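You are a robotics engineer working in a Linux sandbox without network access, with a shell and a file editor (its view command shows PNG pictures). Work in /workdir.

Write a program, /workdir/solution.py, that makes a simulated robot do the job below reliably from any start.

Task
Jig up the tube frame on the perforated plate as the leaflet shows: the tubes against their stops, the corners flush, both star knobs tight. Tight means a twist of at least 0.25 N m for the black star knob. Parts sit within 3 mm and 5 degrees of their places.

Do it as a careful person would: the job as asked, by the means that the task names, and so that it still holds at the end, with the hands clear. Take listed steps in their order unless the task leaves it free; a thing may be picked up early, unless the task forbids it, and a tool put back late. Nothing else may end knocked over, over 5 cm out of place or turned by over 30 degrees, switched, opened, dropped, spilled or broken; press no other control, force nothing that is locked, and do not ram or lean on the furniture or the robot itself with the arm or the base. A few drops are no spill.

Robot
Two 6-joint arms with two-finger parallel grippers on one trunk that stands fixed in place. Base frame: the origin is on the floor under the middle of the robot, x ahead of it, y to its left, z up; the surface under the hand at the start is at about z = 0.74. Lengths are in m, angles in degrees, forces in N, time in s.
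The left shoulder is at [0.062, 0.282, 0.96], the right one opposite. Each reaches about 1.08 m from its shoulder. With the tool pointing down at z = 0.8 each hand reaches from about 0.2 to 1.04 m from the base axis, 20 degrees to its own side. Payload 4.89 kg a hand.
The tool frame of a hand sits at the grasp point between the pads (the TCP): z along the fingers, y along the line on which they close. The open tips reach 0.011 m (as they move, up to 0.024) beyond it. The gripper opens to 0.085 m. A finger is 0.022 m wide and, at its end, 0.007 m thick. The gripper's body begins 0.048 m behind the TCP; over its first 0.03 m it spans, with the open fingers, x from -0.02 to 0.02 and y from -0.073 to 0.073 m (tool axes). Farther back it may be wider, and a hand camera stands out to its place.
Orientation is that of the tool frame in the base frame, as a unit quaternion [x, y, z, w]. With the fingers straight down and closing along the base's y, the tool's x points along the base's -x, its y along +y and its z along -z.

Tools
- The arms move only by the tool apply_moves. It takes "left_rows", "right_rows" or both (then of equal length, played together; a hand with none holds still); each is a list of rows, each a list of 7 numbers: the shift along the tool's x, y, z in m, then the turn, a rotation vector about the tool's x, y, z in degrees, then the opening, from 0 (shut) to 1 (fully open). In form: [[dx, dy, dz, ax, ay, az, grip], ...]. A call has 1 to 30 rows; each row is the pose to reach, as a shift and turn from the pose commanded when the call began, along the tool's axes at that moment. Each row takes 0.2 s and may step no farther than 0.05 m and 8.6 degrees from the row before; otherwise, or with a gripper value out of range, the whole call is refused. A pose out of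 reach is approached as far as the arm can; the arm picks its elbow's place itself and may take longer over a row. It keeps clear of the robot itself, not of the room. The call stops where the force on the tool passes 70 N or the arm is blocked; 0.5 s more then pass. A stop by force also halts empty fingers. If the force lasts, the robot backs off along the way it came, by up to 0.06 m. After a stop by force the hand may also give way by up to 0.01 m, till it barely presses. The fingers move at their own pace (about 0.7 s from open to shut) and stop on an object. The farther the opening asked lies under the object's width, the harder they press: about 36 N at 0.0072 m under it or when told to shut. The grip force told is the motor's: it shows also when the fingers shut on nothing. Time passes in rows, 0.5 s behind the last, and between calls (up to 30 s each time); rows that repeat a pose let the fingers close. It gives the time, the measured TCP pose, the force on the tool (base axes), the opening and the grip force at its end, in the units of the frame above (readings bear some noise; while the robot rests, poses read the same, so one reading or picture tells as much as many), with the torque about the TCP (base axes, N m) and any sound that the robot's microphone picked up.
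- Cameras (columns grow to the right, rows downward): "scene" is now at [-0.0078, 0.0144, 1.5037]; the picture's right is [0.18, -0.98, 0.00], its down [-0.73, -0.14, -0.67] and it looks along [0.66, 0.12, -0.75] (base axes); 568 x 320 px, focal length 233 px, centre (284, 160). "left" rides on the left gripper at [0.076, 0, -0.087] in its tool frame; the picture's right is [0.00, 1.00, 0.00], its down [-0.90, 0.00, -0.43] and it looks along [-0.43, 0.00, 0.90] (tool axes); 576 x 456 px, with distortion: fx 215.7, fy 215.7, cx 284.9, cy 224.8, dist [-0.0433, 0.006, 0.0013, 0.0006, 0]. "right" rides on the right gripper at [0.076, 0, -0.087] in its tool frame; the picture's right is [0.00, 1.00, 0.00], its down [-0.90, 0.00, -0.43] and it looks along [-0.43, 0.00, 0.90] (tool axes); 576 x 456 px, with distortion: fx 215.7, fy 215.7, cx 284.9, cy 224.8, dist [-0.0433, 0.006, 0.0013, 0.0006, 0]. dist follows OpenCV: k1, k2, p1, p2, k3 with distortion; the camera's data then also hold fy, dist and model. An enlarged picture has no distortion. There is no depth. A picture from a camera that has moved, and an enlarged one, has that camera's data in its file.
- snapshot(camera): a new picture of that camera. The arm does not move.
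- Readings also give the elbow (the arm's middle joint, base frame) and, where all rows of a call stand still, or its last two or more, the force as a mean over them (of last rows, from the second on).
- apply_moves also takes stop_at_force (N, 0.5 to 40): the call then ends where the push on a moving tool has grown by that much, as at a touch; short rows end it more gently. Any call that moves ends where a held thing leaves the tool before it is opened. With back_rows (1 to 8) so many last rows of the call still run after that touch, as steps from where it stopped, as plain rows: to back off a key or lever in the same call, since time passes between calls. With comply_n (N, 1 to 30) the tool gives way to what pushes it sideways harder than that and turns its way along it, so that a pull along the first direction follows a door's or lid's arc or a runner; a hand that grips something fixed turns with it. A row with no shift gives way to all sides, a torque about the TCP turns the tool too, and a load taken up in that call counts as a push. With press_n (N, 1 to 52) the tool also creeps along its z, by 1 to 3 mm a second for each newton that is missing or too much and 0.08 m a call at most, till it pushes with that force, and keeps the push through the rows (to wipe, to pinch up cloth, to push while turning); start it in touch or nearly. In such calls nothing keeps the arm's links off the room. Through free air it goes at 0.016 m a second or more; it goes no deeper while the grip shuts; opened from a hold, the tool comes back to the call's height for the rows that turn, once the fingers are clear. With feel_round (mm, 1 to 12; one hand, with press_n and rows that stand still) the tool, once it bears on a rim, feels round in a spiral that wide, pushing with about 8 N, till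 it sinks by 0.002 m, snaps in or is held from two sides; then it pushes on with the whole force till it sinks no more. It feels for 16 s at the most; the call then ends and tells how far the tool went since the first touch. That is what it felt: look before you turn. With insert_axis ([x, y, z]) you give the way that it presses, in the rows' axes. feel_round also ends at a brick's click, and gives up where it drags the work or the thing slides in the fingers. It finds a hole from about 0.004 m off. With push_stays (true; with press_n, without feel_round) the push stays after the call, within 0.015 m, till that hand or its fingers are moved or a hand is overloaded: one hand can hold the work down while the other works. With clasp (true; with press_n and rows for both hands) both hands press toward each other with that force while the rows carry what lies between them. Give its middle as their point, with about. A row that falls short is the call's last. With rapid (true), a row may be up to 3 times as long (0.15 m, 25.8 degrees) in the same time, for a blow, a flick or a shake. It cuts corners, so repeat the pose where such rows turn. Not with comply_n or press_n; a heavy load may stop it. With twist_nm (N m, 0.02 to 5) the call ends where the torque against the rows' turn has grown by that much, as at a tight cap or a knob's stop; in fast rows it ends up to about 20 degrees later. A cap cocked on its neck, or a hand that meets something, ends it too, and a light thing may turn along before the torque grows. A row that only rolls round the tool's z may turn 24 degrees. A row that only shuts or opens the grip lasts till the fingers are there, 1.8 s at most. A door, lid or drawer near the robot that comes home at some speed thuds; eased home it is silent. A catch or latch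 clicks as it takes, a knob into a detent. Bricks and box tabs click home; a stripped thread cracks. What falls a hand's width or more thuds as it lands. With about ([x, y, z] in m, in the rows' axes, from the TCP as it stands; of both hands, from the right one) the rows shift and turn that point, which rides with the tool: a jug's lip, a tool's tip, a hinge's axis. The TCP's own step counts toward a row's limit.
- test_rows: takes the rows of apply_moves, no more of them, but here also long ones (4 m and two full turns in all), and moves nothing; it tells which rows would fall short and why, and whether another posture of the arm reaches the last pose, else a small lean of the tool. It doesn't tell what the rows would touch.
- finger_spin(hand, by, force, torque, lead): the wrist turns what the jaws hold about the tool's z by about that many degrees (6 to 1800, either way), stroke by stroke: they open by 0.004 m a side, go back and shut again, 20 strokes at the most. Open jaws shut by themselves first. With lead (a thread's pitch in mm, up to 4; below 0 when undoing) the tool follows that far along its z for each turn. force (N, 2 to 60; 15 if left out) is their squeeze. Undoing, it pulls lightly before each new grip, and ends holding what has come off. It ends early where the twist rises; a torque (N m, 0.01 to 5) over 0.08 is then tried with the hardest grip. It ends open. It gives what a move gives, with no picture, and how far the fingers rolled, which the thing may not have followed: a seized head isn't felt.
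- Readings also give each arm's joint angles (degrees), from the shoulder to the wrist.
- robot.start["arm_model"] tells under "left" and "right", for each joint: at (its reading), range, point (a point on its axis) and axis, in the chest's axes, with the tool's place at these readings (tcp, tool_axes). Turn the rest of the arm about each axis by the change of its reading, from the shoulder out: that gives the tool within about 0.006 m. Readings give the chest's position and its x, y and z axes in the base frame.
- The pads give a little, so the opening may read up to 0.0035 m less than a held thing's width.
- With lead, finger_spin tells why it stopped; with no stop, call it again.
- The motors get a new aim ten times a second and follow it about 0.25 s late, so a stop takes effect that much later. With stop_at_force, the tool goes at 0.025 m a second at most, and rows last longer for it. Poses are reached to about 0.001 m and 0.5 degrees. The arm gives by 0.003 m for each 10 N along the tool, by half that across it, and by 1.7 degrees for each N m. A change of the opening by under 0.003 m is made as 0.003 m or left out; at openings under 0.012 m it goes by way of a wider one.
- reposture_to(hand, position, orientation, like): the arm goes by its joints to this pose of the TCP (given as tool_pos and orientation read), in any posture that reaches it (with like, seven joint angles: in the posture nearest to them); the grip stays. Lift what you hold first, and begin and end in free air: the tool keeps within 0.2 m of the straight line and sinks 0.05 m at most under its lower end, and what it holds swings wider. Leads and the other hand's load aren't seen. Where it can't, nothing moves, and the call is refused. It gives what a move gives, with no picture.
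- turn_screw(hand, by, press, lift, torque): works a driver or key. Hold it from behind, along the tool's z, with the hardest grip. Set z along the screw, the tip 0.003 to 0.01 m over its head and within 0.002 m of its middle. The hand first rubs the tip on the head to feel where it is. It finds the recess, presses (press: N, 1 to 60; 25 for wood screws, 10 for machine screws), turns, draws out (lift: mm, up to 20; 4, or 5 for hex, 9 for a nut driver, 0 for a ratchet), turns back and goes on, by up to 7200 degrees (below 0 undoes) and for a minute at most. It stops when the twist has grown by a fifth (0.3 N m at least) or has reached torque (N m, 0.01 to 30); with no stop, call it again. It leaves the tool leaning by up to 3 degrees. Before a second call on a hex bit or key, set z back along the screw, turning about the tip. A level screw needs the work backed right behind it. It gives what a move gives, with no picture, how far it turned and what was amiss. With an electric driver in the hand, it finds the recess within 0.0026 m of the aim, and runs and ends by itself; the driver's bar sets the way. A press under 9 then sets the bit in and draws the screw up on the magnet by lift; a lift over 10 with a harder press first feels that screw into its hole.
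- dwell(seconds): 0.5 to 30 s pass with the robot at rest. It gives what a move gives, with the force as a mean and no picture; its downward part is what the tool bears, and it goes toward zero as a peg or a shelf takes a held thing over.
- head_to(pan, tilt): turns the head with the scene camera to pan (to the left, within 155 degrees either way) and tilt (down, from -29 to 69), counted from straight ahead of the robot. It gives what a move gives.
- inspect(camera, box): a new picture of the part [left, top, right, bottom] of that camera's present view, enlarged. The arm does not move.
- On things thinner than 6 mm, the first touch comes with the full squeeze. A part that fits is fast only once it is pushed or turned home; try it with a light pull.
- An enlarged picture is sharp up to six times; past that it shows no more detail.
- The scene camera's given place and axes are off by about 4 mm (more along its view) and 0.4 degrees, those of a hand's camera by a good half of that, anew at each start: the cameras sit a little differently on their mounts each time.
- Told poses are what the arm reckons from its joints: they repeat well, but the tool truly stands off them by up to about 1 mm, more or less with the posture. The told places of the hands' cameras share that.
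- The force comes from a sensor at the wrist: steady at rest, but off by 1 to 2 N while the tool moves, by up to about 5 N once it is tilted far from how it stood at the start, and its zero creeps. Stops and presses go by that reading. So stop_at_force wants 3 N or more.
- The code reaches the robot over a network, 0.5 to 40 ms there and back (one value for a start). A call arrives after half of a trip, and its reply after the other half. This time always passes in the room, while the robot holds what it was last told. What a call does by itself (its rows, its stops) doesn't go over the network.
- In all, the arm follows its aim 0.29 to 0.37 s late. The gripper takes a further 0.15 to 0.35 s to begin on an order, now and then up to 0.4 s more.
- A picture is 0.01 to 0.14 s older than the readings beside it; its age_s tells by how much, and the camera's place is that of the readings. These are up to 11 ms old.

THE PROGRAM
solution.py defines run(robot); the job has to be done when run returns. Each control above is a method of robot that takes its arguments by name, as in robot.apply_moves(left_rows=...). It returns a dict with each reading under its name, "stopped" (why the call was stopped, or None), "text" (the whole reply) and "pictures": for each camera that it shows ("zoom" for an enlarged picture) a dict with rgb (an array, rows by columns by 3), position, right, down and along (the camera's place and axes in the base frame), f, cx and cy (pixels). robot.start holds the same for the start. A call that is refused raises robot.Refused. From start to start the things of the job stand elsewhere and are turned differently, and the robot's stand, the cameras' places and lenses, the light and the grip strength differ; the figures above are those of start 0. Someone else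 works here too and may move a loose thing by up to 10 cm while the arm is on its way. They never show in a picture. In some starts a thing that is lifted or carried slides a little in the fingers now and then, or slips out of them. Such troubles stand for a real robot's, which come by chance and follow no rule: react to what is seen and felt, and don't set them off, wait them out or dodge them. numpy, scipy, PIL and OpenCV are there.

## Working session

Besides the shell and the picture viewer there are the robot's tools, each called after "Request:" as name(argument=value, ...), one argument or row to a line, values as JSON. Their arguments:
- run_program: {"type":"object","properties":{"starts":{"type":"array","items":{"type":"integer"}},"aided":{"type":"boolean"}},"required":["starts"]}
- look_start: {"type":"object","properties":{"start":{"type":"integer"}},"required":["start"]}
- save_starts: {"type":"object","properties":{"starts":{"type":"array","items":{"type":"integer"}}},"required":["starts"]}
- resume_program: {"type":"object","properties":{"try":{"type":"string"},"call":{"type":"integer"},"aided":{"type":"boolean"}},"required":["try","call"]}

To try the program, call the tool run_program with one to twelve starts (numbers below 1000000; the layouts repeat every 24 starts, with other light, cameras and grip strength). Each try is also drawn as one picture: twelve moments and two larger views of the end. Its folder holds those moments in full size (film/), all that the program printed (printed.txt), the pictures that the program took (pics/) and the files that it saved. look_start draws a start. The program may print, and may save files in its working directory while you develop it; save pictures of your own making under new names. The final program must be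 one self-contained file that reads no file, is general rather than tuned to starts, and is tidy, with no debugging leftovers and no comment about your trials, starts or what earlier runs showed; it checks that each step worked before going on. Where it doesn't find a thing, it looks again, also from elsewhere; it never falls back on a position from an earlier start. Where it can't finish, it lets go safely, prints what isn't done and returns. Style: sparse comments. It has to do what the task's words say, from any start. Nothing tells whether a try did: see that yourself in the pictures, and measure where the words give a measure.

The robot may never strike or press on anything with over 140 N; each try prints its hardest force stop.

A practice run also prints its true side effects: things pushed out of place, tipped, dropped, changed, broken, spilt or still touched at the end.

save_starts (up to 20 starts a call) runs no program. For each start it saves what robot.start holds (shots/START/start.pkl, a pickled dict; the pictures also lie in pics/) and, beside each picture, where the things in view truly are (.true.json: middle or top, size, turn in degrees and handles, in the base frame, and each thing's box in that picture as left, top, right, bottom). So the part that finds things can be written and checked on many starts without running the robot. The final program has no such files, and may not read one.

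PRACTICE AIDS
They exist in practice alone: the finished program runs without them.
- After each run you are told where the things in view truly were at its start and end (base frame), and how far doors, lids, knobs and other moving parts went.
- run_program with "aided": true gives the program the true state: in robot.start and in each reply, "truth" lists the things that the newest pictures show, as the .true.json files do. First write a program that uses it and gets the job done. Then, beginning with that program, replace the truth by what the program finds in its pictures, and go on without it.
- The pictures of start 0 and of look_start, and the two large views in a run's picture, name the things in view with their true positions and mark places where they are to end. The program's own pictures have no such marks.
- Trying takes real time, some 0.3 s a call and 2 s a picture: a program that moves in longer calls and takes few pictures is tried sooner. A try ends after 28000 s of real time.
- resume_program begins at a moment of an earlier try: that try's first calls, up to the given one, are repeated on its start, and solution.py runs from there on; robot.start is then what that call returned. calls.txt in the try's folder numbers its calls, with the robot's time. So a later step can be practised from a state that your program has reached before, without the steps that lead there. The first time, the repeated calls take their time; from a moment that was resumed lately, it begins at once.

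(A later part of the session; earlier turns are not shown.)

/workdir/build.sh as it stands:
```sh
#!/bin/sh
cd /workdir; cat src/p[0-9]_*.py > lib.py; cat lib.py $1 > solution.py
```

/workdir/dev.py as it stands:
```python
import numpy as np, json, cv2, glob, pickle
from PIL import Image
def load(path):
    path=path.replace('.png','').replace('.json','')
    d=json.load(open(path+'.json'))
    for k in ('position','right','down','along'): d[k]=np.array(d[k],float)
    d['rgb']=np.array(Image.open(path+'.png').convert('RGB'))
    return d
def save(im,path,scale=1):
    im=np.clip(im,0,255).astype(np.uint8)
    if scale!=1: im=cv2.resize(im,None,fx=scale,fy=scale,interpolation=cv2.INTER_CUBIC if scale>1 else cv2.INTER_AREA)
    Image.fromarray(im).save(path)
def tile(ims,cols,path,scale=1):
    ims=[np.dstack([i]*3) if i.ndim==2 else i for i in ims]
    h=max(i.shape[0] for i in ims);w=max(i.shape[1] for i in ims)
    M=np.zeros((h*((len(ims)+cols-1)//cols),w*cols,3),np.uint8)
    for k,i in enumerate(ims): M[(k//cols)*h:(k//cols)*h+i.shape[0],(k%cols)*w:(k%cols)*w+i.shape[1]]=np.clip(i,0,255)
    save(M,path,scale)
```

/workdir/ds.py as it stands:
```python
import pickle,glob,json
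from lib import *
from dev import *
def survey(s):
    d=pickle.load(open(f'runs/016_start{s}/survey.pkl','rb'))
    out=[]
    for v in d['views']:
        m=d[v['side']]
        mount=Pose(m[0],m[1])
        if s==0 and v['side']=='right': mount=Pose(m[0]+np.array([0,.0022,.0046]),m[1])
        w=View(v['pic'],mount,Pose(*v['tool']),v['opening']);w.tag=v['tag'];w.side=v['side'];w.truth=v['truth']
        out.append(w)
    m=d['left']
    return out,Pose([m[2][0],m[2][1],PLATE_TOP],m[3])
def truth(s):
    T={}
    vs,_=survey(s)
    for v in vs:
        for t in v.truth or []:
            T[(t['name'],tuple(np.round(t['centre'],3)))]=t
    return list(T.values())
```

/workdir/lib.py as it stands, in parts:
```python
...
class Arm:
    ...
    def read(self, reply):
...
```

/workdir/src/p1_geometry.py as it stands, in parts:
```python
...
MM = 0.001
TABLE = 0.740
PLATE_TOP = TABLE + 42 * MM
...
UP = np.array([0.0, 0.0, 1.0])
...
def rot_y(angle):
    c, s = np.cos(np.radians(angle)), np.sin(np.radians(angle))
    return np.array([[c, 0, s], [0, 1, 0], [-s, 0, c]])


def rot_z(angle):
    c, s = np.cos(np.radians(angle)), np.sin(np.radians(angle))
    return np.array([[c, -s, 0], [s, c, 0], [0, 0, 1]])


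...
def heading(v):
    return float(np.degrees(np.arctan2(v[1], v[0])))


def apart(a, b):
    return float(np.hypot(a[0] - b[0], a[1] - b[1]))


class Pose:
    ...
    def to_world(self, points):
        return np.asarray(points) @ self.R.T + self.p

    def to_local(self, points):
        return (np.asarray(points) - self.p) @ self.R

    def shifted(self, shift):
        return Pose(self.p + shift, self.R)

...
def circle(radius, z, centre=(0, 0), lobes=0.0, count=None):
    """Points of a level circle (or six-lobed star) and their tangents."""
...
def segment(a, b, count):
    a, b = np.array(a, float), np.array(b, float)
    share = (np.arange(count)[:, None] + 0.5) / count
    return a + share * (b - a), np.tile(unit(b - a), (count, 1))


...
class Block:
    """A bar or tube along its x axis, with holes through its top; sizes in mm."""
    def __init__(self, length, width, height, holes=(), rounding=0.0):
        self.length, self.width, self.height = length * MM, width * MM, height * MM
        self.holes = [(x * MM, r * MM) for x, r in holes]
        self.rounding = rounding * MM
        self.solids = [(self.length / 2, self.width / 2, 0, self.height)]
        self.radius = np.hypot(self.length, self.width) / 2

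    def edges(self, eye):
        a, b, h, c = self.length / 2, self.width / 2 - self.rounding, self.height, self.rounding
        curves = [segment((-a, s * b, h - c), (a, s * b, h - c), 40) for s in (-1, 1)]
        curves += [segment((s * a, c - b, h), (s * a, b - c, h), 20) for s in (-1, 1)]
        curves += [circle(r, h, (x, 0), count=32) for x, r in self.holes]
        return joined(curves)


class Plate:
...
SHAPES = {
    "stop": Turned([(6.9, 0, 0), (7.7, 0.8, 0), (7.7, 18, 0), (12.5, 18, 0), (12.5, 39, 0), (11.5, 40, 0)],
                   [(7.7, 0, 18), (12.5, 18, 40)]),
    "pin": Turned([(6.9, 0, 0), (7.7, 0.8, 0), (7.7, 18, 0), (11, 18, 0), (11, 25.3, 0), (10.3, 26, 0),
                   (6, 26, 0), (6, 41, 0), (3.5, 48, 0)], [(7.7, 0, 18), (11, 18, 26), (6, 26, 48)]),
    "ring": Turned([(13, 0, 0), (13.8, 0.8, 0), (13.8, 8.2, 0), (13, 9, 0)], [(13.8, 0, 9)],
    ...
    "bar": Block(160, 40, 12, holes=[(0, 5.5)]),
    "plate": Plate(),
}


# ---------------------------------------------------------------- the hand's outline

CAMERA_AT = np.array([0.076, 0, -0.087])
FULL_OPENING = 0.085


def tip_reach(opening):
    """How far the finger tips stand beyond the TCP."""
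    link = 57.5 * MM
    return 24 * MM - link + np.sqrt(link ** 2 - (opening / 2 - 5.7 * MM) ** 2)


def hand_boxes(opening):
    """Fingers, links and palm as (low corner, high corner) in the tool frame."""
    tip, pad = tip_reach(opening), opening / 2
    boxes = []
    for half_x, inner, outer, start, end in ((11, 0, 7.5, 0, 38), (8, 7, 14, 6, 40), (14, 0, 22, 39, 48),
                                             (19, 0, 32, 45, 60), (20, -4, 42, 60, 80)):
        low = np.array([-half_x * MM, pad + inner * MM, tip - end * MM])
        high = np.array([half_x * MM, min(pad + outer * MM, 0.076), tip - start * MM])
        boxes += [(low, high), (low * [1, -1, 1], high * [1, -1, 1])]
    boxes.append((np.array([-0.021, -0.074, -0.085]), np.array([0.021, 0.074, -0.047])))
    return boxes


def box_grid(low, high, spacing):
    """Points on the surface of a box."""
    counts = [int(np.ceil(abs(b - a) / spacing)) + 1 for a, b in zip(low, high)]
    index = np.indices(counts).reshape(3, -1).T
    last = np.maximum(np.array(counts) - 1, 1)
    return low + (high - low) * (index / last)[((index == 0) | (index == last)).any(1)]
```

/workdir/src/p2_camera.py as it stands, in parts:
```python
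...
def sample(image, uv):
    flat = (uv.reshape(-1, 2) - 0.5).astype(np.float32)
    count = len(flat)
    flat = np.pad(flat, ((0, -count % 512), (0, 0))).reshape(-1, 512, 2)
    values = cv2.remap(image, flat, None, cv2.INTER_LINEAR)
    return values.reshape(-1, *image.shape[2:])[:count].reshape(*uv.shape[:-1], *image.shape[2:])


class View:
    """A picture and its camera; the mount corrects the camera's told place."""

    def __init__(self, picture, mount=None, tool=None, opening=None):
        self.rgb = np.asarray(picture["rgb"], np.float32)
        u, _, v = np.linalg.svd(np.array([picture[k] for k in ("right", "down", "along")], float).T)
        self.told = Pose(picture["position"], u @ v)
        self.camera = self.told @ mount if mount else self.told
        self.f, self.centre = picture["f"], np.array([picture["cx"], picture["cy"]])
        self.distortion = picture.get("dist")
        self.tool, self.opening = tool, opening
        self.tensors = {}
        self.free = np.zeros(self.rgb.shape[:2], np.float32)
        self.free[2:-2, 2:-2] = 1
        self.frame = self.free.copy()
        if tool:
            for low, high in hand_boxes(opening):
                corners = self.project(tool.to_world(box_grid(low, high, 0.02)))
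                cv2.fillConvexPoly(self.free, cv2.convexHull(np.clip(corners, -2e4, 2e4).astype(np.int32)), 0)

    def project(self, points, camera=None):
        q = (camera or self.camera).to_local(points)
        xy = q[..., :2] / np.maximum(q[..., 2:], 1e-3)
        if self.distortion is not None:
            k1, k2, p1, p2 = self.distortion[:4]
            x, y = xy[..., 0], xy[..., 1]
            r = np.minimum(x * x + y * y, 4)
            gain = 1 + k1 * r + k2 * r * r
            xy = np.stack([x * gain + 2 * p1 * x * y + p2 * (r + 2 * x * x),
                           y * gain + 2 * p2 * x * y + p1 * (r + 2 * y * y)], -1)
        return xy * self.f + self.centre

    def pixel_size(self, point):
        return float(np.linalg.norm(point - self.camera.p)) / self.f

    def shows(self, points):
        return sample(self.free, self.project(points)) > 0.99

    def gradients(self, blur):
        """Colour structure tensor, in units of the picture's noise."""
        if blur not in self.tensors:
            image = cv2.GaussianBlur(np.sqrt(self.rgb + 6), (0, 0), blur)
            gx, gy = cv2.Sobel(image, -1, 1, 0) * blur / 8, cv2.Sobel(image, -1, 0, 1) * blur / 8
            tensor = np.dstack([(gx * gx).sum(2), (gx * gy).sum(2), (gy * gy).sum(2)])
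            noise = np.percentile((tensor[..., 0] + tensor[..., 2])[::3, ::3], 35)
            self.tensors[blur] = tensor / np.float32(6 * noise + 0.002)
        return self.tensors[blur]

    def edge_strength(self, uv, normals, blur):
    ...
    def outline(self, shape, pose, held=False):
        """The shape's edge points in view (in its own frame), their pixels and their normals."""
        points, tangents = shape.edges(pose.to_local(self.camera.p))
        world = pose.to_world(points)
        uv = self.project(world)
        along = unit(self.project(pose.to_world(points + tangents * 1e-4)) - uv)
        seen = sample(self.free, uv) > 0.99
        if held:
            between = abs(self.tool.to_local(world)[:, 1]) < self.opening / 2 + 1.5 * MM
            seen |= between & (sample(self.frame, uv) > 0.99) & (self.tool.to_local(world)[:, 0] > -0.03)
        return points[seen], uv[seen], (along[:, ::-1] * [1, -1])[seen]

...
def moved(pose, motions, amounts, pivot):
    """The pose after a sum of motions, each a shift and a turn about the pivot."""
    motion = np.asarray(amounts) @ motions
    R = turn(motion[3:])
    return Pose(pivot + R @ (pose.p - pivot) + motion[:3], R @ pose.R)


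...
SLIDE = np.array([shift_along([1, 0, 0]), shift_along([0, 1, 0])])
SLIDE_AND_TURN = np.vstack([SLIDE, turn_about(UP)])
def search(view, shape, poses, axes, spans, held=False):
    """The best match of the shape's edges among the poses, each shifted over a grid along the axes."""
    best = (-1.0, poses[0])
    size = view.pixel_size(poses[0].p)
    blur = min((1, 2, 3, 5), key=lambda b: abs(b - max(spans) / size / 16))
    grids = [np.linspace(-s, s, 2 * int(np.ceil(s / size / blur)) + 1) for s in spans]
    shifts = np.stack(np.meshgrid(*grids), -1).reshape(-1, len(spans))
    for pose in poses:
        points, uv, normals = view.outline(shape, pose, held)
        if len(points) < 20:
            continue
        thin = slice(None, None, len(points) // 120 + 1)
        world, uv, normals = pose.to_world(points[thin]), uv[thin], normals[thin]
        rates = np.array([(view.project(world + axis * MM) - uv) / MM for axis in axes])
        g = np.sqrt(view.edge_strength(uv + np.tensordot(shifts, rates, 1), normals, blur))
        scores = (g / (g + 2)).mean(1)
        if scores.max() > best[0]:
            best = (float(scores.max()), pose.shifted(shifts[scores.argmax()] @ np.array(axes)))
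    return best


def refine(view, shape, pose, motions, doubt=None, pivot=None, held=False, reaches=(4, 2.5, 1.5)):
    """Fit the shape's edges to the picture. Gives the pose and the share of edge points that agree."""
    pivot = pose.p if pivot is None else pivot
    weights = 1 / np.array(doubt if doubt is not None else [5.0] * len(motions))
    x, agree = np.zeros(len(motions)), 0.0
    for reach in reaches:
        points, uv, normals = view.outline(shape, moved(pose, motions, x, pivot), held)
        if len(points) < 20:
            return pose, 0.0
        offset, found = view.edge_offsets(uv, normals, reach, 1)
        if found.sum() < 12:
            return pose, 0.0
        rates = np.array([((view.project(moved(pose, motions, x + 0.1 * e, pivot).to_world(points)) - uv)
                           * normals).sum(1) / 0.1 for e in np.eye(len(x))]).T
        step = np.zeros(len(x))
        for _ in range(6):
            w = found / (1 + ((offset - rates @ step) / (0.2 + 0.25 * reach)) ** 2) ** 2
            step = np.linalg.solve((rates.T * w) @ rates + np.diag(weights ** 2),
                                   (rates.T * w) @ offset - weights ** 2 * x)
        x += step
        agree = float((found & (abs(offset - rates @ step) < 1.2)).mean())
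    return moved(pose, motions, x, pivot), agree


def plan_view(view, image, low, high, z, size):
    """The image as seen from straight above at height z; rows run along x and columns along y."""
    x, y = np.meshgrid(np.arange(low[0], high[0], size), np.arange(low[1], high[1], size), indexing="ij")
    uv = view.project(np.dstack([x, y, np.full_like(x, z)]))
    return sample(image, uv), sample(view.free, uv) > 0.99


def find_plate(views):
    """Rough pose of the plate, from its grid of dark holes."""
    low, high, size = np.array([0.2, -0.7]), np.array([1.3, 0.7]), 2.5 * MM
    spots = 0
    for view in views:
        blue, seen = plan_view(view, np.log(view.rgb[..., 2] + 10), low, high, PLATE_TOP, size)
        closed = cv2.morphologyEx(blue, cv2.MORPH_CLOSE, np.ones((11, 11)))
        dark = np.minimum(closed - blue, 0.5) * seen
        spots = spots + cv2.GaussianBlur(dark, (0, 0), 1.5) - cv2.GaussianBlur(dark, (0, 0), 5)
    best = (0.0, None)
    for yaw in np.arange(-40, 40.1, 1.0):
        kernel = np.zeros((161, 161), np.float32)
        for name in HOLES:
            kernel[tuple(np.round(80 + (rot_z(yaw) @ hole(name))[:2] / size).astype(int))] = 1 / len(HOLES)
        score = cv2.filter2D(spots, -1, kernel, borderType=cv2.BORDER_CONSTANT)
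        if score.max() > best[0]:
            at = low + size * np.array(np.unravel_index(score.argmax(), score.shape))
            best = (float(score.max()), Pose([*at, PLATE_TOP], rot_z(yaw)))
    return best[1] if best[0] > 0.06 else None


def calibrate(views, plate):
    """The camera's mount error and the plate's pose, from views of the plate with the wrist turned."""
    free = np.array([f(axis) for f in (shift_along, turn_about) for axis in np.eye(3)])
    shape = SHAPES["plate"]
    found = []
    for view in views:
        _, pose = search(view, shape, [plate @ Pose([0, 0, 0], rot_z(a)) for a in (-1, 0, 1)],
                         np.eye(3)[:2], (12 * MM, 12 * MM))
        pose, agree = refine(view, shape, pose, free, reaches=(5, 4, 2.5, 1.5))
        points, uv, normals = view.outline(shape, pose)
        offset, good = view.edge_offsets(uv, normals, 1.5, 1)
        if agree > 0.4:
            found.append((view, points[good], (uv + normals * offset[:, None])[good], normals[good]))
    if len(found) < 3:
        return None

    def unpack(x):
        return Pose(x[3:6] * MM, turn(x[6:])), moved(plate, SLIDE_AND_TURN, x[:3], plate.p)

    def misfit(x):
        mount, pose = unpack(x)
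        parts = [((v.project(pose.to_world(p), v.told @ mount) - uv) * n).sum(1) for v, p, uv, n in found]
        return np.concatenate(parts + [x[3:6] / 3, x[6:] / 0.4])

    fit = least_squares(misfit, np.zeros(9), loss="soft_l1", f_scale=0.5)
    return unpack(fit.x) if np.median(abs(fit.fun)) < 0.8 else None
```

View /workdir/v/a.png

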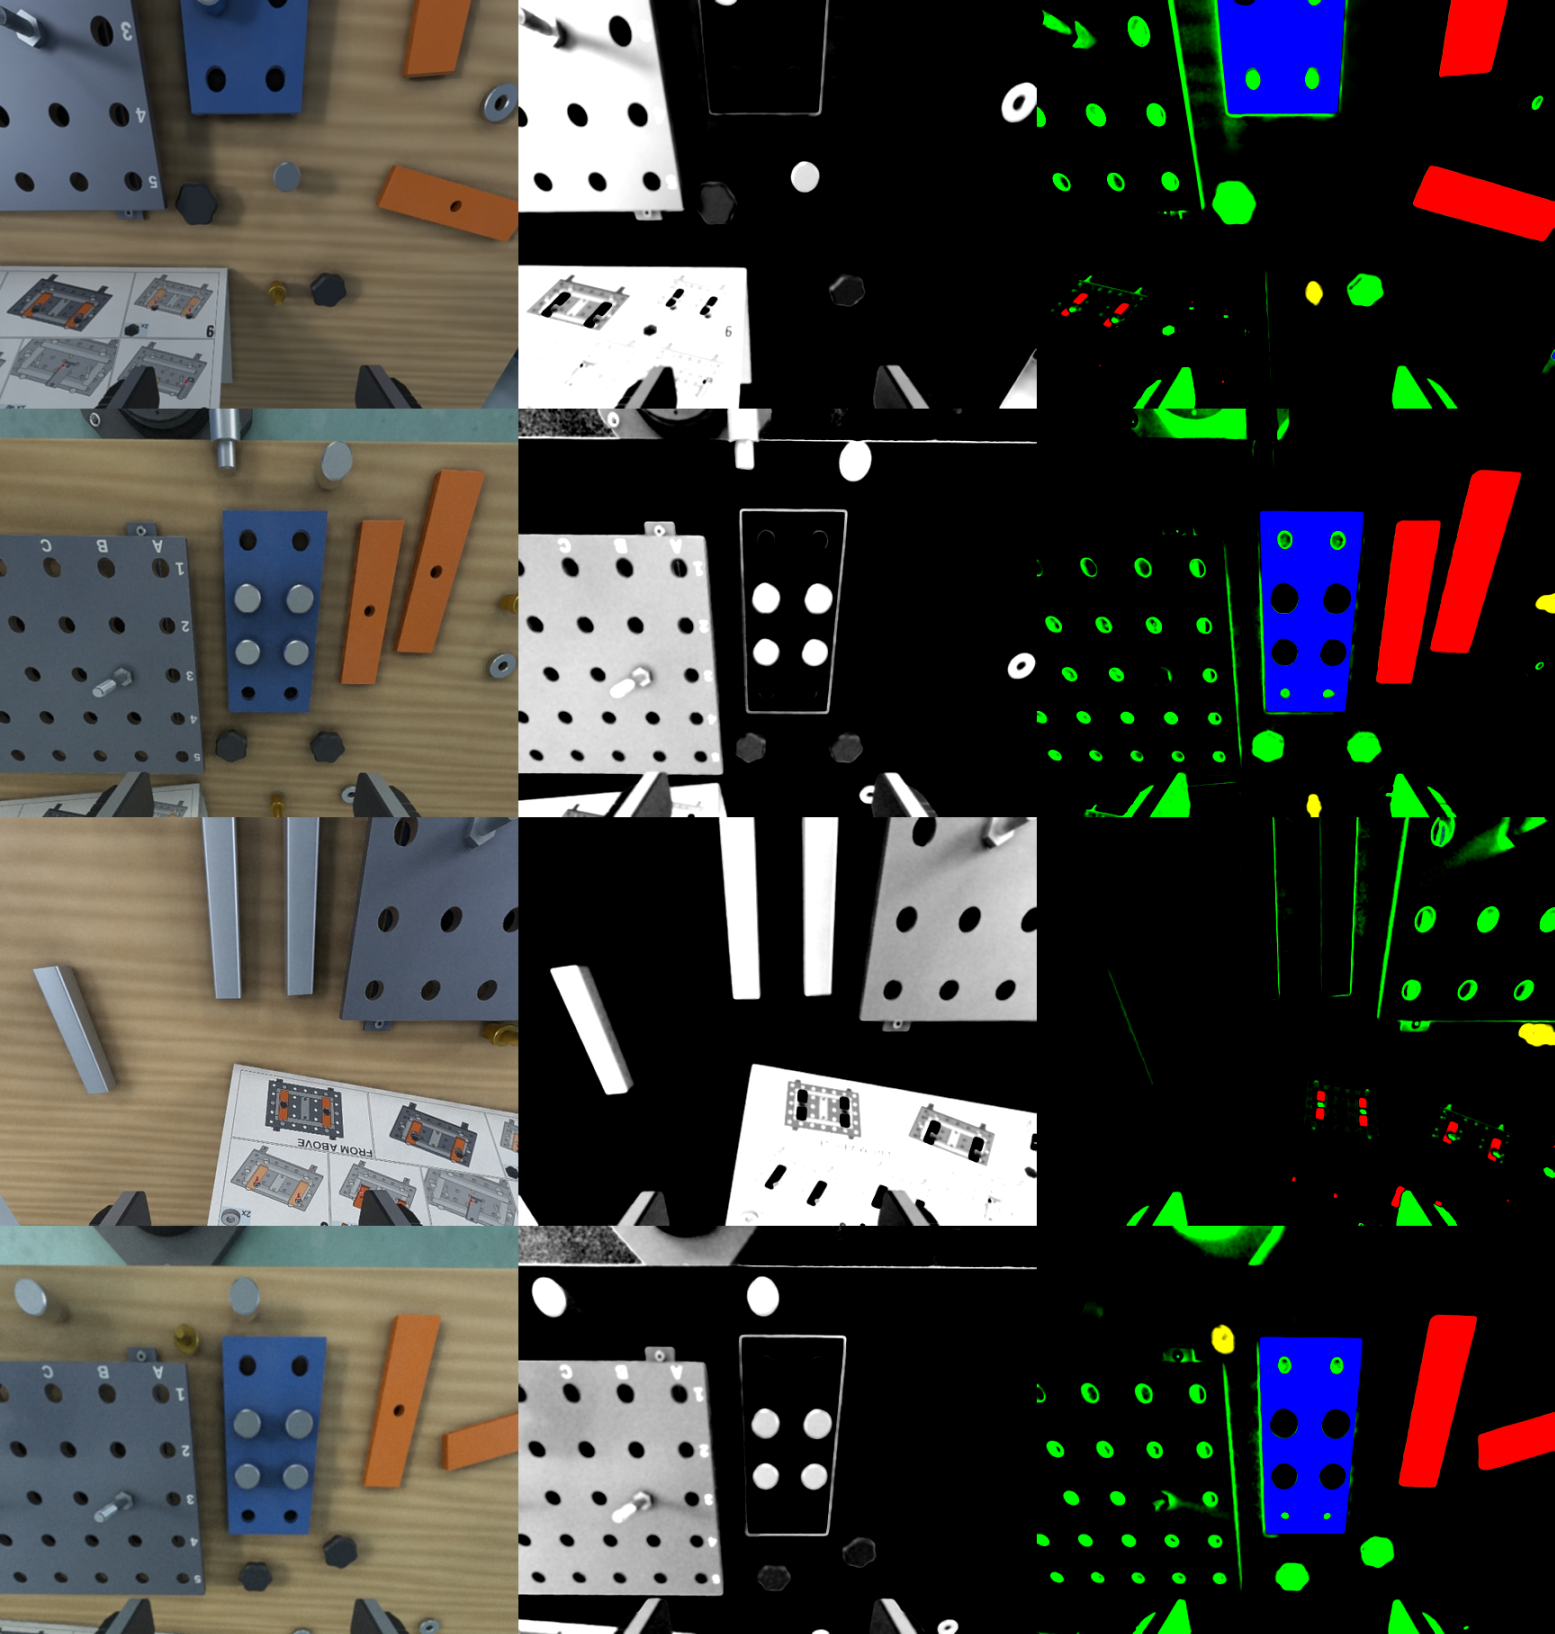

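```bash
cd /workdir && python - <<'E'
p='src/p1_geometry.py';s=open(p).read()
s=s.replace('''        self.radius = np.hypot(self.length, self.width) / 2

''','''        self.radius = np.hypot(self.length, self.width) / 2

    def contains(self, points):
        x, y, z = np.moveaxis(points, -1, 0)
        inside = (abs(x) < self.length / 2) & (abs(y) < self.width / 2) & (z >= 0) & (z <= self.height)
        for at, radius in self.holes:
            inside &= np.hypot(x - at, y) > radius
        return inside

''')
s=s.replace('''    "plate": Plate(),
}
''','''    "plate": Plate(),
    "rack": Block(200, 100, 24),
    "leaflet": Block(24, 420, 1),
}
COUNTS = {"stop": 6, "pin": 2, "long tube": 2, "short tube": 2, "cross plate": 1, "bar": 2, "ring": 2, "knob": 2}
COLOURS = {"pin": "brass", "knob": "black", "bar": "orange", "rack": "blue"}
TILTS = {"stop": (0, 90, 180), "pin": (0, 90), "knob": (0, 90, 180)}
TENT = np.array([(x, y, z) for x, z in ((-12, 0), (83, 282), (178, 0)) for y in (-210, 210)]) * MM
SLAB = np.array([(x, y, z) for x in (-125, 125) for y in (-175, 175) for z in (-14, 0)]) * MM
FEET = [np.array([(x, y + s * 125, z) for x in (-147, 147) for y in (-16, 16) for z in (-42, -36)]) * MM for s in (-1, 1)]


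@dataclass(eq=False)
class Part:
    kind: str
    pose: Pose
    merit: float = 0.0

    @classmethod
    def resting(cls, kind, place, floor, yaw=0.0, tilt=0):
        shape, R = SHAPES[kind], rot_z(yaw) @ rot_y(tilt)
        middle = np.array([place[0], place[1], floor + (shape.radius if tilt == 90 else shape.height / 2)])
        return cls(kind, Pose(middle - R[:, 2] * shape.height / 2, R))

    @property
    def shape(self):
        return SHAPES[self.kind]

    @property
    def middle(self):
        return self.pose.to_world(UP * self.shape.height / 2)

    @property
    def tilt(self):
        return 90 * round(np.degrees(np.arccos(np.clip(self.pose.R[2, 2], -1, 1))) / 90)

    def skin(self, spacing=4 * MM):
        """Points on the part's surface."""
        points = []
        for a, b, z0, z1 in self.shape.solids:
            if b is None:
                points += [circle(a, z, count=24)[0] for z in np.linspace(z0, z1, 4)]
            else:
                points.append(box_grid(np.array([-a, -b, z0]), np.array([a, b, z1]), spacing))
        return self.pose.to_world(np.concatenate(points))

    def solids(self):
        """Upright cylinders (radius, None) and boxes (half sizes) that hold the part: (place, a, b, top)."""
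        solids = []
        for a, b, z0, z1 in self.shape.solids:
            low, high = self.pose.to_world(np.outer([z0, z1], UP))
            if self.tilt == 90:
                solids.append((Pose((low + high) / 2, rot_z(heading(high - low))), (z1 - z0) / 2, a, low[2] + a))
            else:
                solids.append((Pose(low, rot_z(self.pose.yaw)), a, b, max(low[2], high[2])))
        return solids


def outside(solid, points):
    """Level distance of the points from a solid's footprint, negative within it."""
    place, a, b, _ = solid
    x, y, _ = np.moveaxis(place.to_local(points), -1, 0)
    if b is None:
        return np.hypot(x, y) - a
    x, y = abs(x) - a, abs(y) - b
    return np.hypot(np.maximum(x, 0), np.maximum(y, 0)) + np.minimum(np.maximum(x, y), 0)


def clearance(points, solids):
    """The least distance from the points to the solids, which reach down to the table."""
    least = 0.05
    low, high = points.min(0), points.max(0)
    for solid in solids:
        place, a, b, top = solid
        reach = a + (b or 0) + least
        if (place.p[:2] > low[:2] - reach).all() and (place.p[:2] < high[:2] + reach).all():
            near = points[points[:, 2] < top + least]
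            if len(near):
                least = min(least, float(np.maximum(outside(solid, near), near[:, 2] - top).min()))
    return least
''')
open(p,'w').write(s)

p='src/p2_camera.py';s=open(p).read()
s=s.replace('''        self.tensors = {}
''','''        self.tensors, self.colours = {}, None
''')
s=s.replace('''        if tool:
            for low, high in hand_boxes(opening):
                corners = self.project(tool.to_world(box_grid(low, high, 0.02)))
                cv2.fillConvexPoly(self.free, cv2.convexHull(np.clip(corners, -2e4, 2e4).astype(np.int32)), 0)
''','''        if tool:
            self.free = self.without([tool.to_world(box_grid(*box, 0.02)) for box in hand_boxes(opening)])

    def without(self, bodies):
        """The mask of free pixels, less the outlines of these convex bodies."""
        mask = self.free.copy()
        for corners in bodies:
            corners = np.concatenate([segment(a, b, 30)[0] for a in corners for b in corners]) if len(corners) < 9 else corners
            corners = corners[self.camera.to_local(corners)[:, 2] > 0.01]
            if len(corners):
                cv2.fillConvexPoly(mask, cv2.convexHull(np.clip(self.project(corners), -2e4, 2e4).astype(np.int32)), 0)
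        return mask

    def colour(self, name):
        """How well each pixel fits a material, judged against the table's wood."""
        if self.colours is None:
            red, green, blue = np.moveaxis(np.log(cv2.GaussianBlur(self.rgb, (0, 0), 1) + 6), -1, 0)
            tones = np.dstack([blue - green, green - red, (red + green + blue) / 3])
            wooden = (abs(tones[..., 0] + 0.28) < 0.17) & (abs(tones[..., 1] + 0.11) < 0.13)
            wood = np.median(tones[wooden], 0) if wooden.mean() > 0.04 else np.float32([-0.25, -0.11, 4.9])
            a, b, light = np.moveaxis(tones - wood, -1, 0)
            cool = 2 * a + 1.4 * b
            grey = ramp(cool, 0.2, 0.55) * ramp(cool, 1.9, 1.5) * ramp(b - 0.73 * a, 0.14, 0.08)
            self.colours = {
                "metal": grey * ramp(light, -1, 0.1),
                "black": ramp(light, -0.4, -0.7) * ramp(cool, 0.1, 0.4) * ramp(cool, 1.7, 1.3),
                "orange": ramp(b, -0.22, -0.35),
                "brass": ramp(a, -0.15, -0.4) * ramp(b, -0.35, -0.22),
                "blue": ramp(cool, 1.4, 1.8),
                "wood": ramp(abs(cool), 0.45, 0.3),
            }
        return self.colours[name]
''')
s=s.replace('''class View:
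''','''def ramp(x, start, end):
    return np.clip((x - start) / (end - start), 0, 1)


class View:
''')
s=s.replace('''        """The shape's edge points in view (in its own frame), their pixels and their normals."""''','''        """The shape's edge points in view (in its own frame), their pixels, normals and tangents."""''')
s=s.replace('''            seen |= between & (sample(self.frame, uv) > 0.99) & (self.tool.to_local(world)[:, 0] > -0.03)
        return points[seen], uv[seen], (along[:, ::-1] * [1, -1])[seen]''','''            seen |= between & (sample(self.frame, uv) > 0.99) & (self.tool.to_local(world)[:, 0] > -0.1)
        return points[seen], uv[seen], (along[:, ::-1] * [1, -1])[seen], tangents[seen]''')
s=s.replace("points, uv, normals = view.outline(shape, pose, held)","points, uv, normals, _ = view.outline(shape, pose, held)")
s=s.replace("points, uv, normals = view.outline(shape, pose)\n","points, uv, normals, _ = view.outline(shape, pose)\n")
s=s.replace("points, uv, normals = view.outline(shape, moved(","points, uv, normals, tangents = view.outline(shape, moved(")
s=s.replace('''        agree = float((found & (abs(offset - rates @ step) < 1.2)).mean())
''','''        good, lengthwise = found & (abs(offset - rates @ step) < 1.2), abs(tangents[:, 0]) > 0.7
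        agree = min(float(good[side].mean()) for side in (lengthwise, ~lengthwise) if side.sum() >= 10)
''')
s=s.replace('''def plan_view(view, image, low, high, z, size):
    """The image as seen from straight above at height z; rows run along x and columns along y."""
    x, y = np.meshgrid(np.arange(low[0], high[0], size), np.arange(low[1], high[1], size), indexing="ij")
    uv = view.project(np.dstack([x, y, np.full_like(x, z)]))
    return sample(image, uv), sample(view.free, uv) > 0.99
''','''def level_grid(low, high, z, size):
    """Points of a level plane; rows run along x and columns along y."""
    x, y = np.meshgrid(np.arange(low[0], high[0], size), np.arange(low[1], high[1], size), indexing="ij")
    return np.dstack([x, y, np.full_like(x, z)])
''')
s=s.replace('''    low, high, size = np.array([0.2, -0.7]), np.array([1.3, 0.7]), 2.5 * MM
    spots = 0
    for view in views:
        blue, seen = plan_view(view, np.log(view.rgb[..., 2] + 10), low, high, PLATE_TOP, size)
''','''    size, spots = 2.5 * MM, 0
    grid = level_grid((0.2, -0.7), (1.3, 0.7), PLATE_TOP, size)
    for view in views:
        blue, seen = sample(np.log(view.rgb[..., 2] + 10), view.project(grid)), view.shows(grid)
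''')
s=s.replace('''            at = low + size * np.array(np.unravel_index(score.argmax(), score.shape))
            best = (float(score.max()), Pose([*at, PLATE_TOP], rot_z(yaw)))''','''            best = (float(score.max()), Pose(grid.reshape(-1, 3)[score.argmax()], rot_z(yaw)))''')
open(p,'w').write(s)
E
cat > src/p3_finding.py <<'E'


# ---------------------------------------------------------------- finding things

CELL = 2 * MM


def outline_mask(kind, tilt):
    """A resting part's outline from above, on a grid, and the height at which it lies."""
    part = Part.resting(kind, (0, 0), 0, tilt=tilt)
    half = CELL * np.ceil(max(part.shape.radius, part.shape.height / 2) / CELL + 6)
    heights = np.arange(0.5 * MM, 0.05, MM)
    layers = np.array([part.shape.contains(part.pose.to_local(level_grid((-half, -half), (half + MM, half + MM), z, CELL)))
                       for z in heights])
    areas = layers.sum((1, 2))
    return layers.any(0).astype(np.float32), heights[areas >= (0.99 if tilt == 90 else 0.8) * areas.max()].max()


class Survey:
    """Views of a patch of the table, searched as one picture from above; bodies are left out of it."""

    def __init__(self, views, low, high, bodies):
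        self.views, self.low, self.high = views, low, high
        self.masks = [view.without(bodies) for view in views]

    def picture(self, colour, z):
        grid = level_grid(self.low, self.high, z, CELL)
        total, weights = np.zeros((2, *grid.shape[:2]), np.float32)
        for view, mask in zip(self.views, self.masks):
            uv = view.project(grid)
            weight = (sample(mask, uv) > 0.99) / np.linalg.norm(grid - view.camera.p, axis=2) ** 8
            total += weight * sample(view.colour(colour), uv)
            weights += weight
        return total / np.maximum(weights, 1e-9), weights > 0

    def candidates(self, kind, floor, tilt=0, most=8):
        """Places where the part's outline is filled with its colour and its surroundings are not."""
        mask, height = outline_mask(kind, tilt)
        picture, _ = self.picture(COLOURS.get(kind, "metal"), floor + height)
        shape = SHAPES[kind]
        yaws = [0.0]
        if tilt == 90 or isinstance(shape, Block):
            yaws = np.arange(0, 360 if tilt else 180, np.clip(0.2 / shape.radius, 1.5, 10)) - 90
        best, best_yaw = np.zeros((2, *picture.shape), np.float32)
        for yaw in yaws:
            turned = cv2.warpAffine(mask, cv2.getRotationMatrix2D(((len(mask) - 1) / 2,) * 2, yaw, 1), mask.shape)
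            border = cv2.dilate(turned, cv2.getStructuringElement(cv2.MORPH_ELLIPSE, (7, 7))) - turned
            score = cv2.filter2D(picture, -1, turned / turned.sum() - border / border.sum(), borderType=cv2.BORDER_CONSTANT)
            best_yaw[score > best] = yaw
            best = np.maximum(best, score)
        found = []
        while len(found) < most and best.max() > 0.15:
            i, j = np.unravel_index(best.argmax(), best.shape)
            part = Part.resting(kind, self.low + CELL * np.array([i, j]), floor, float(best_yaw[i, j]), tilt)
            found.append(replace(part, merit=float(best[i, j])))
            cv2.circle(best, (int(j), int(i)), int(max(0.6 * shape.radius, 0.018) / CELL), 0, -1)
        return found

    def best_view(self, part):
        def quality(k):
            seen = sample(self.masks[k], self.views[k].project(part.skin(0.01))).mean()
            return seen ** 4 / np.linalg.norm(self.views[k].camera.p - part.middle) ** 2
        return self.views[max(range(len(self.views)), key=quality)]


def fit_resting(view, part, span):
    """A resting part's pose from its edges, and the share of them that agree."""
    shape, pivot = part.shape, part.middle
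    if part.tilt == 90 or isinstance(shape, Block):
        motions, yaws = SLIDE_AND_TURN, np.array([-1, 0, 1]) * min(span / shape.radius * 20, 6)
    elif part.kind == "knob":
        motions, yaws = SLIDE_AND_TURN, np.arange(0, 60, 10)
    else:
        motions, yaws = SLIDE, [0]
    poses = [moved(part.pose, SLIDE_AND_TURN, [0, 0, yaw], pivot) for yaw in yaws]
    _, pose = search(view, shape, poses, np.eye(3)[:2], (span, span))
    pose, agree = refine(view, shape, pose, motions, pivot=pivot, reaches=(3, 2, 1.5))
    return replace(part, pose=pose), agree


def overlap(a, b):
    return min(outside(solid, a.skin(0.01)).min() for solid in b.solids()) < -5 * MM
E
sh build.sh && cat > t_find.py <<'E'
from ds import *
import time,sys
NAME={'silver stop':'stop','brass locating pin':'pin','long square tube':'long tube','short square tube':'short tube','orange clamp bar':'bar','thrust ring':'ring','drilled cross plate':'cross plate','black star knob':'knob'}
for s in map(int,sys.argv[1:]):
    vs,p=survey(s);T=truth(s);t=time.time()
    low,high=p.p[:2]+[-.24,-.68],p.p[:2]+[.42,.68]
    bodies=[p.to_world(b) for b in [SLAB]+FEET]
    S=Survey(vs,low,high,bodies)
    L=S.candidates('leaflet',TABLE,most=2)
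    print(s,'leaflet',[((l.pose.p-p.p).round(3)[:2],round(l.pose.yaw,1),round(l.merit,2)) for l in L],round(time.time()-t,1))
    S=Survey(vs,low,high,bodies+[L[0].pose.to_world(TENT)])
    R=S.candidates('rack',TABLE,most=1)[0];r2,a=fit_resting(S.best_view(R),R,.006)
    print('rack',(R.pose.p-p.p).round(3),R.pose.yaw,R.merit,(r2.pose.p-p.p).round(4),a)
    for kind in COUNTS:
        for tilt in TILTS.get(kind,(0,)):
            row=[]
            for c in S.candidates(kind,TABLE,tilt,COUNTS[kind]+2):
                if kind=='stop' and tilt==0 and outside(R.solids()[0],c.middle)<0: c.pose=c.pose.shifted(UP*.006)
                f,a=fit_resting(S.best_view(c),c,.005)
                d=min([apart(t['centre'],f.middle) for t in T if NAME[t['name']]==kind and abs(t['tilt']-tilt)<20]+[.099])
                row.append(f'{c.merit:.2f}/{a:.2f}'+(f'[{d*1e3:.1f}]' if d<.01 else ''))
            print(f'  {kind:11}{tilt:4}',*row)
    print(time.time()-t)
E
python t_find.py 4 1
```

```text
4 leaflet [(array([ 0.204, -0.046]), 6.0, 0.42), (array([ 0.408, -0.032]), 0.0, 0.35)] 1.5
rack [-0.048  0.254 -0.042] -0.5572808980941772 0.574546217918396 [-0.0471  0.2537 -0.042 ] 0.55
  stop          0 0.80/0.45[1.7] 0.77/0.55[0.2] 0.77/0.81[0.9] 0.76/0.77[0.5] 0.75/0.72[0.3] 0.67/0.82 0.47/0.07 0.46/0.00
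  stop         90 0.75/0.48[1.5] 0.54/0.13 0.54/0.09 0.54/0.28 0.52/0.27 0.51/0.20 0.51/0.00 0.50/0.18
  stop        180 0.54/0.19 0.54/0.23 0.53/0.19 0.53/0.40 0.53/0.33 0.53/0.22 0.52/0.35 0.51/0.19
  pin           0 0.78/0.76[1.4] 0.74/0.52[0.5]
  pin          90 0.43/0.21 0.41/0.08 0.30/0.14 0.29/0.20
  long tube     0 0.82/0.96[1.2] 0.77/0.99[1.0] 0.59/0.47 0.56/0.04
  short tube    0 0.83/1.00[0.5] 0.81/0.50 0.79/0.97[1.4] 0.77/0.50
  cross plate   0 0.78/0.99 0.69/0.28 0.61/0.00
  bar           0 0.78/0.94[0.5] 0.75/0.96[1.3] 0.46/0.00 0.44/0.00
  ring          0 0.77/0.81[0.8] 0.75/0.85[1.0] 0.41/0.17 0.41/0.58
  knob          0 0.70/0.72 0.69/0.74 0.19/0.05 0.19/0.11
  knob         90 0.47/0.08 0.46/0.15 0.45/0.01 0.44/0.05
  knob        180 0.69/0.45 0.68/0.45 0.19/0.04 0.19/0.18
10.000051498413086
1 leaflet [(array([ 0.408, -0.1  ]), 0.0, 0.49), (array([ 0.228, -0.076]), -10.5, 0.47)] 1.6
rack [-0.048  0.252 -0.042] 1.231573462486267 0.5831475257873535 [-0.0473  0.2526 -0.042 ] 0.65
  stop          0 0.80/0.78[0.7] 0.67/0.61[0.7] 0.65/0.57[0.5] 0.64/0.62[0.4] 0.64/0.45[0.9] 0.61/0.07 0.59/0.54[0.8] 0.54/0.15
  stop         90 0.55/0.00 0.51/0.19 0.50/0.02 0.50/0.13 0.49/0.20 0.49/0.15 0.48/0.19 0.48/0.04
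  stop        180 0.61/0.15 0.56/0.00 0.50/0.10 0.50/0.17 0.49/0.16 0.48/0.22 0.48/0.13 0.48/0.26
  pin           0 0.66/0.53[0.5] 0.50/0.54[2.1] 0.34/0.18 0.16/0.17
  pin          90 0.54/0.24 0.49/0.28 0.41/0.26 0.41/0.31
  long tube     0 0.80/0.97[1.3] 0.60/0.50 0.59/0.00 0.47/0.00
  short tube    0 0.78/1.00[2.4] 0.77/0.95[2.3] 0.75/0.50 0.73/1.00
  cross plate   0 0.77/0.97 0.66/0.28 0.61/0.00
  bar           0 0.81/0.80[0.4] 0.74/0.94[0.5] 0.47/0.00 0.46/0.00
  ring          0 0.73/0.78[0.7] 0.68/0.69[1.6] 0.39/0.10 0.38/0.19
  knob          0 0.77/0.71 0.71/0.79 0.43/0.08 0.37/0.04
  knob         90 0.53/0.27 0.51/0.17 0.50/0.16 0.45/0.01
  knob        180 0.73/0.40 0.69/0.43 0.49/0.10 0.32/0.12
9.958258628845215
```

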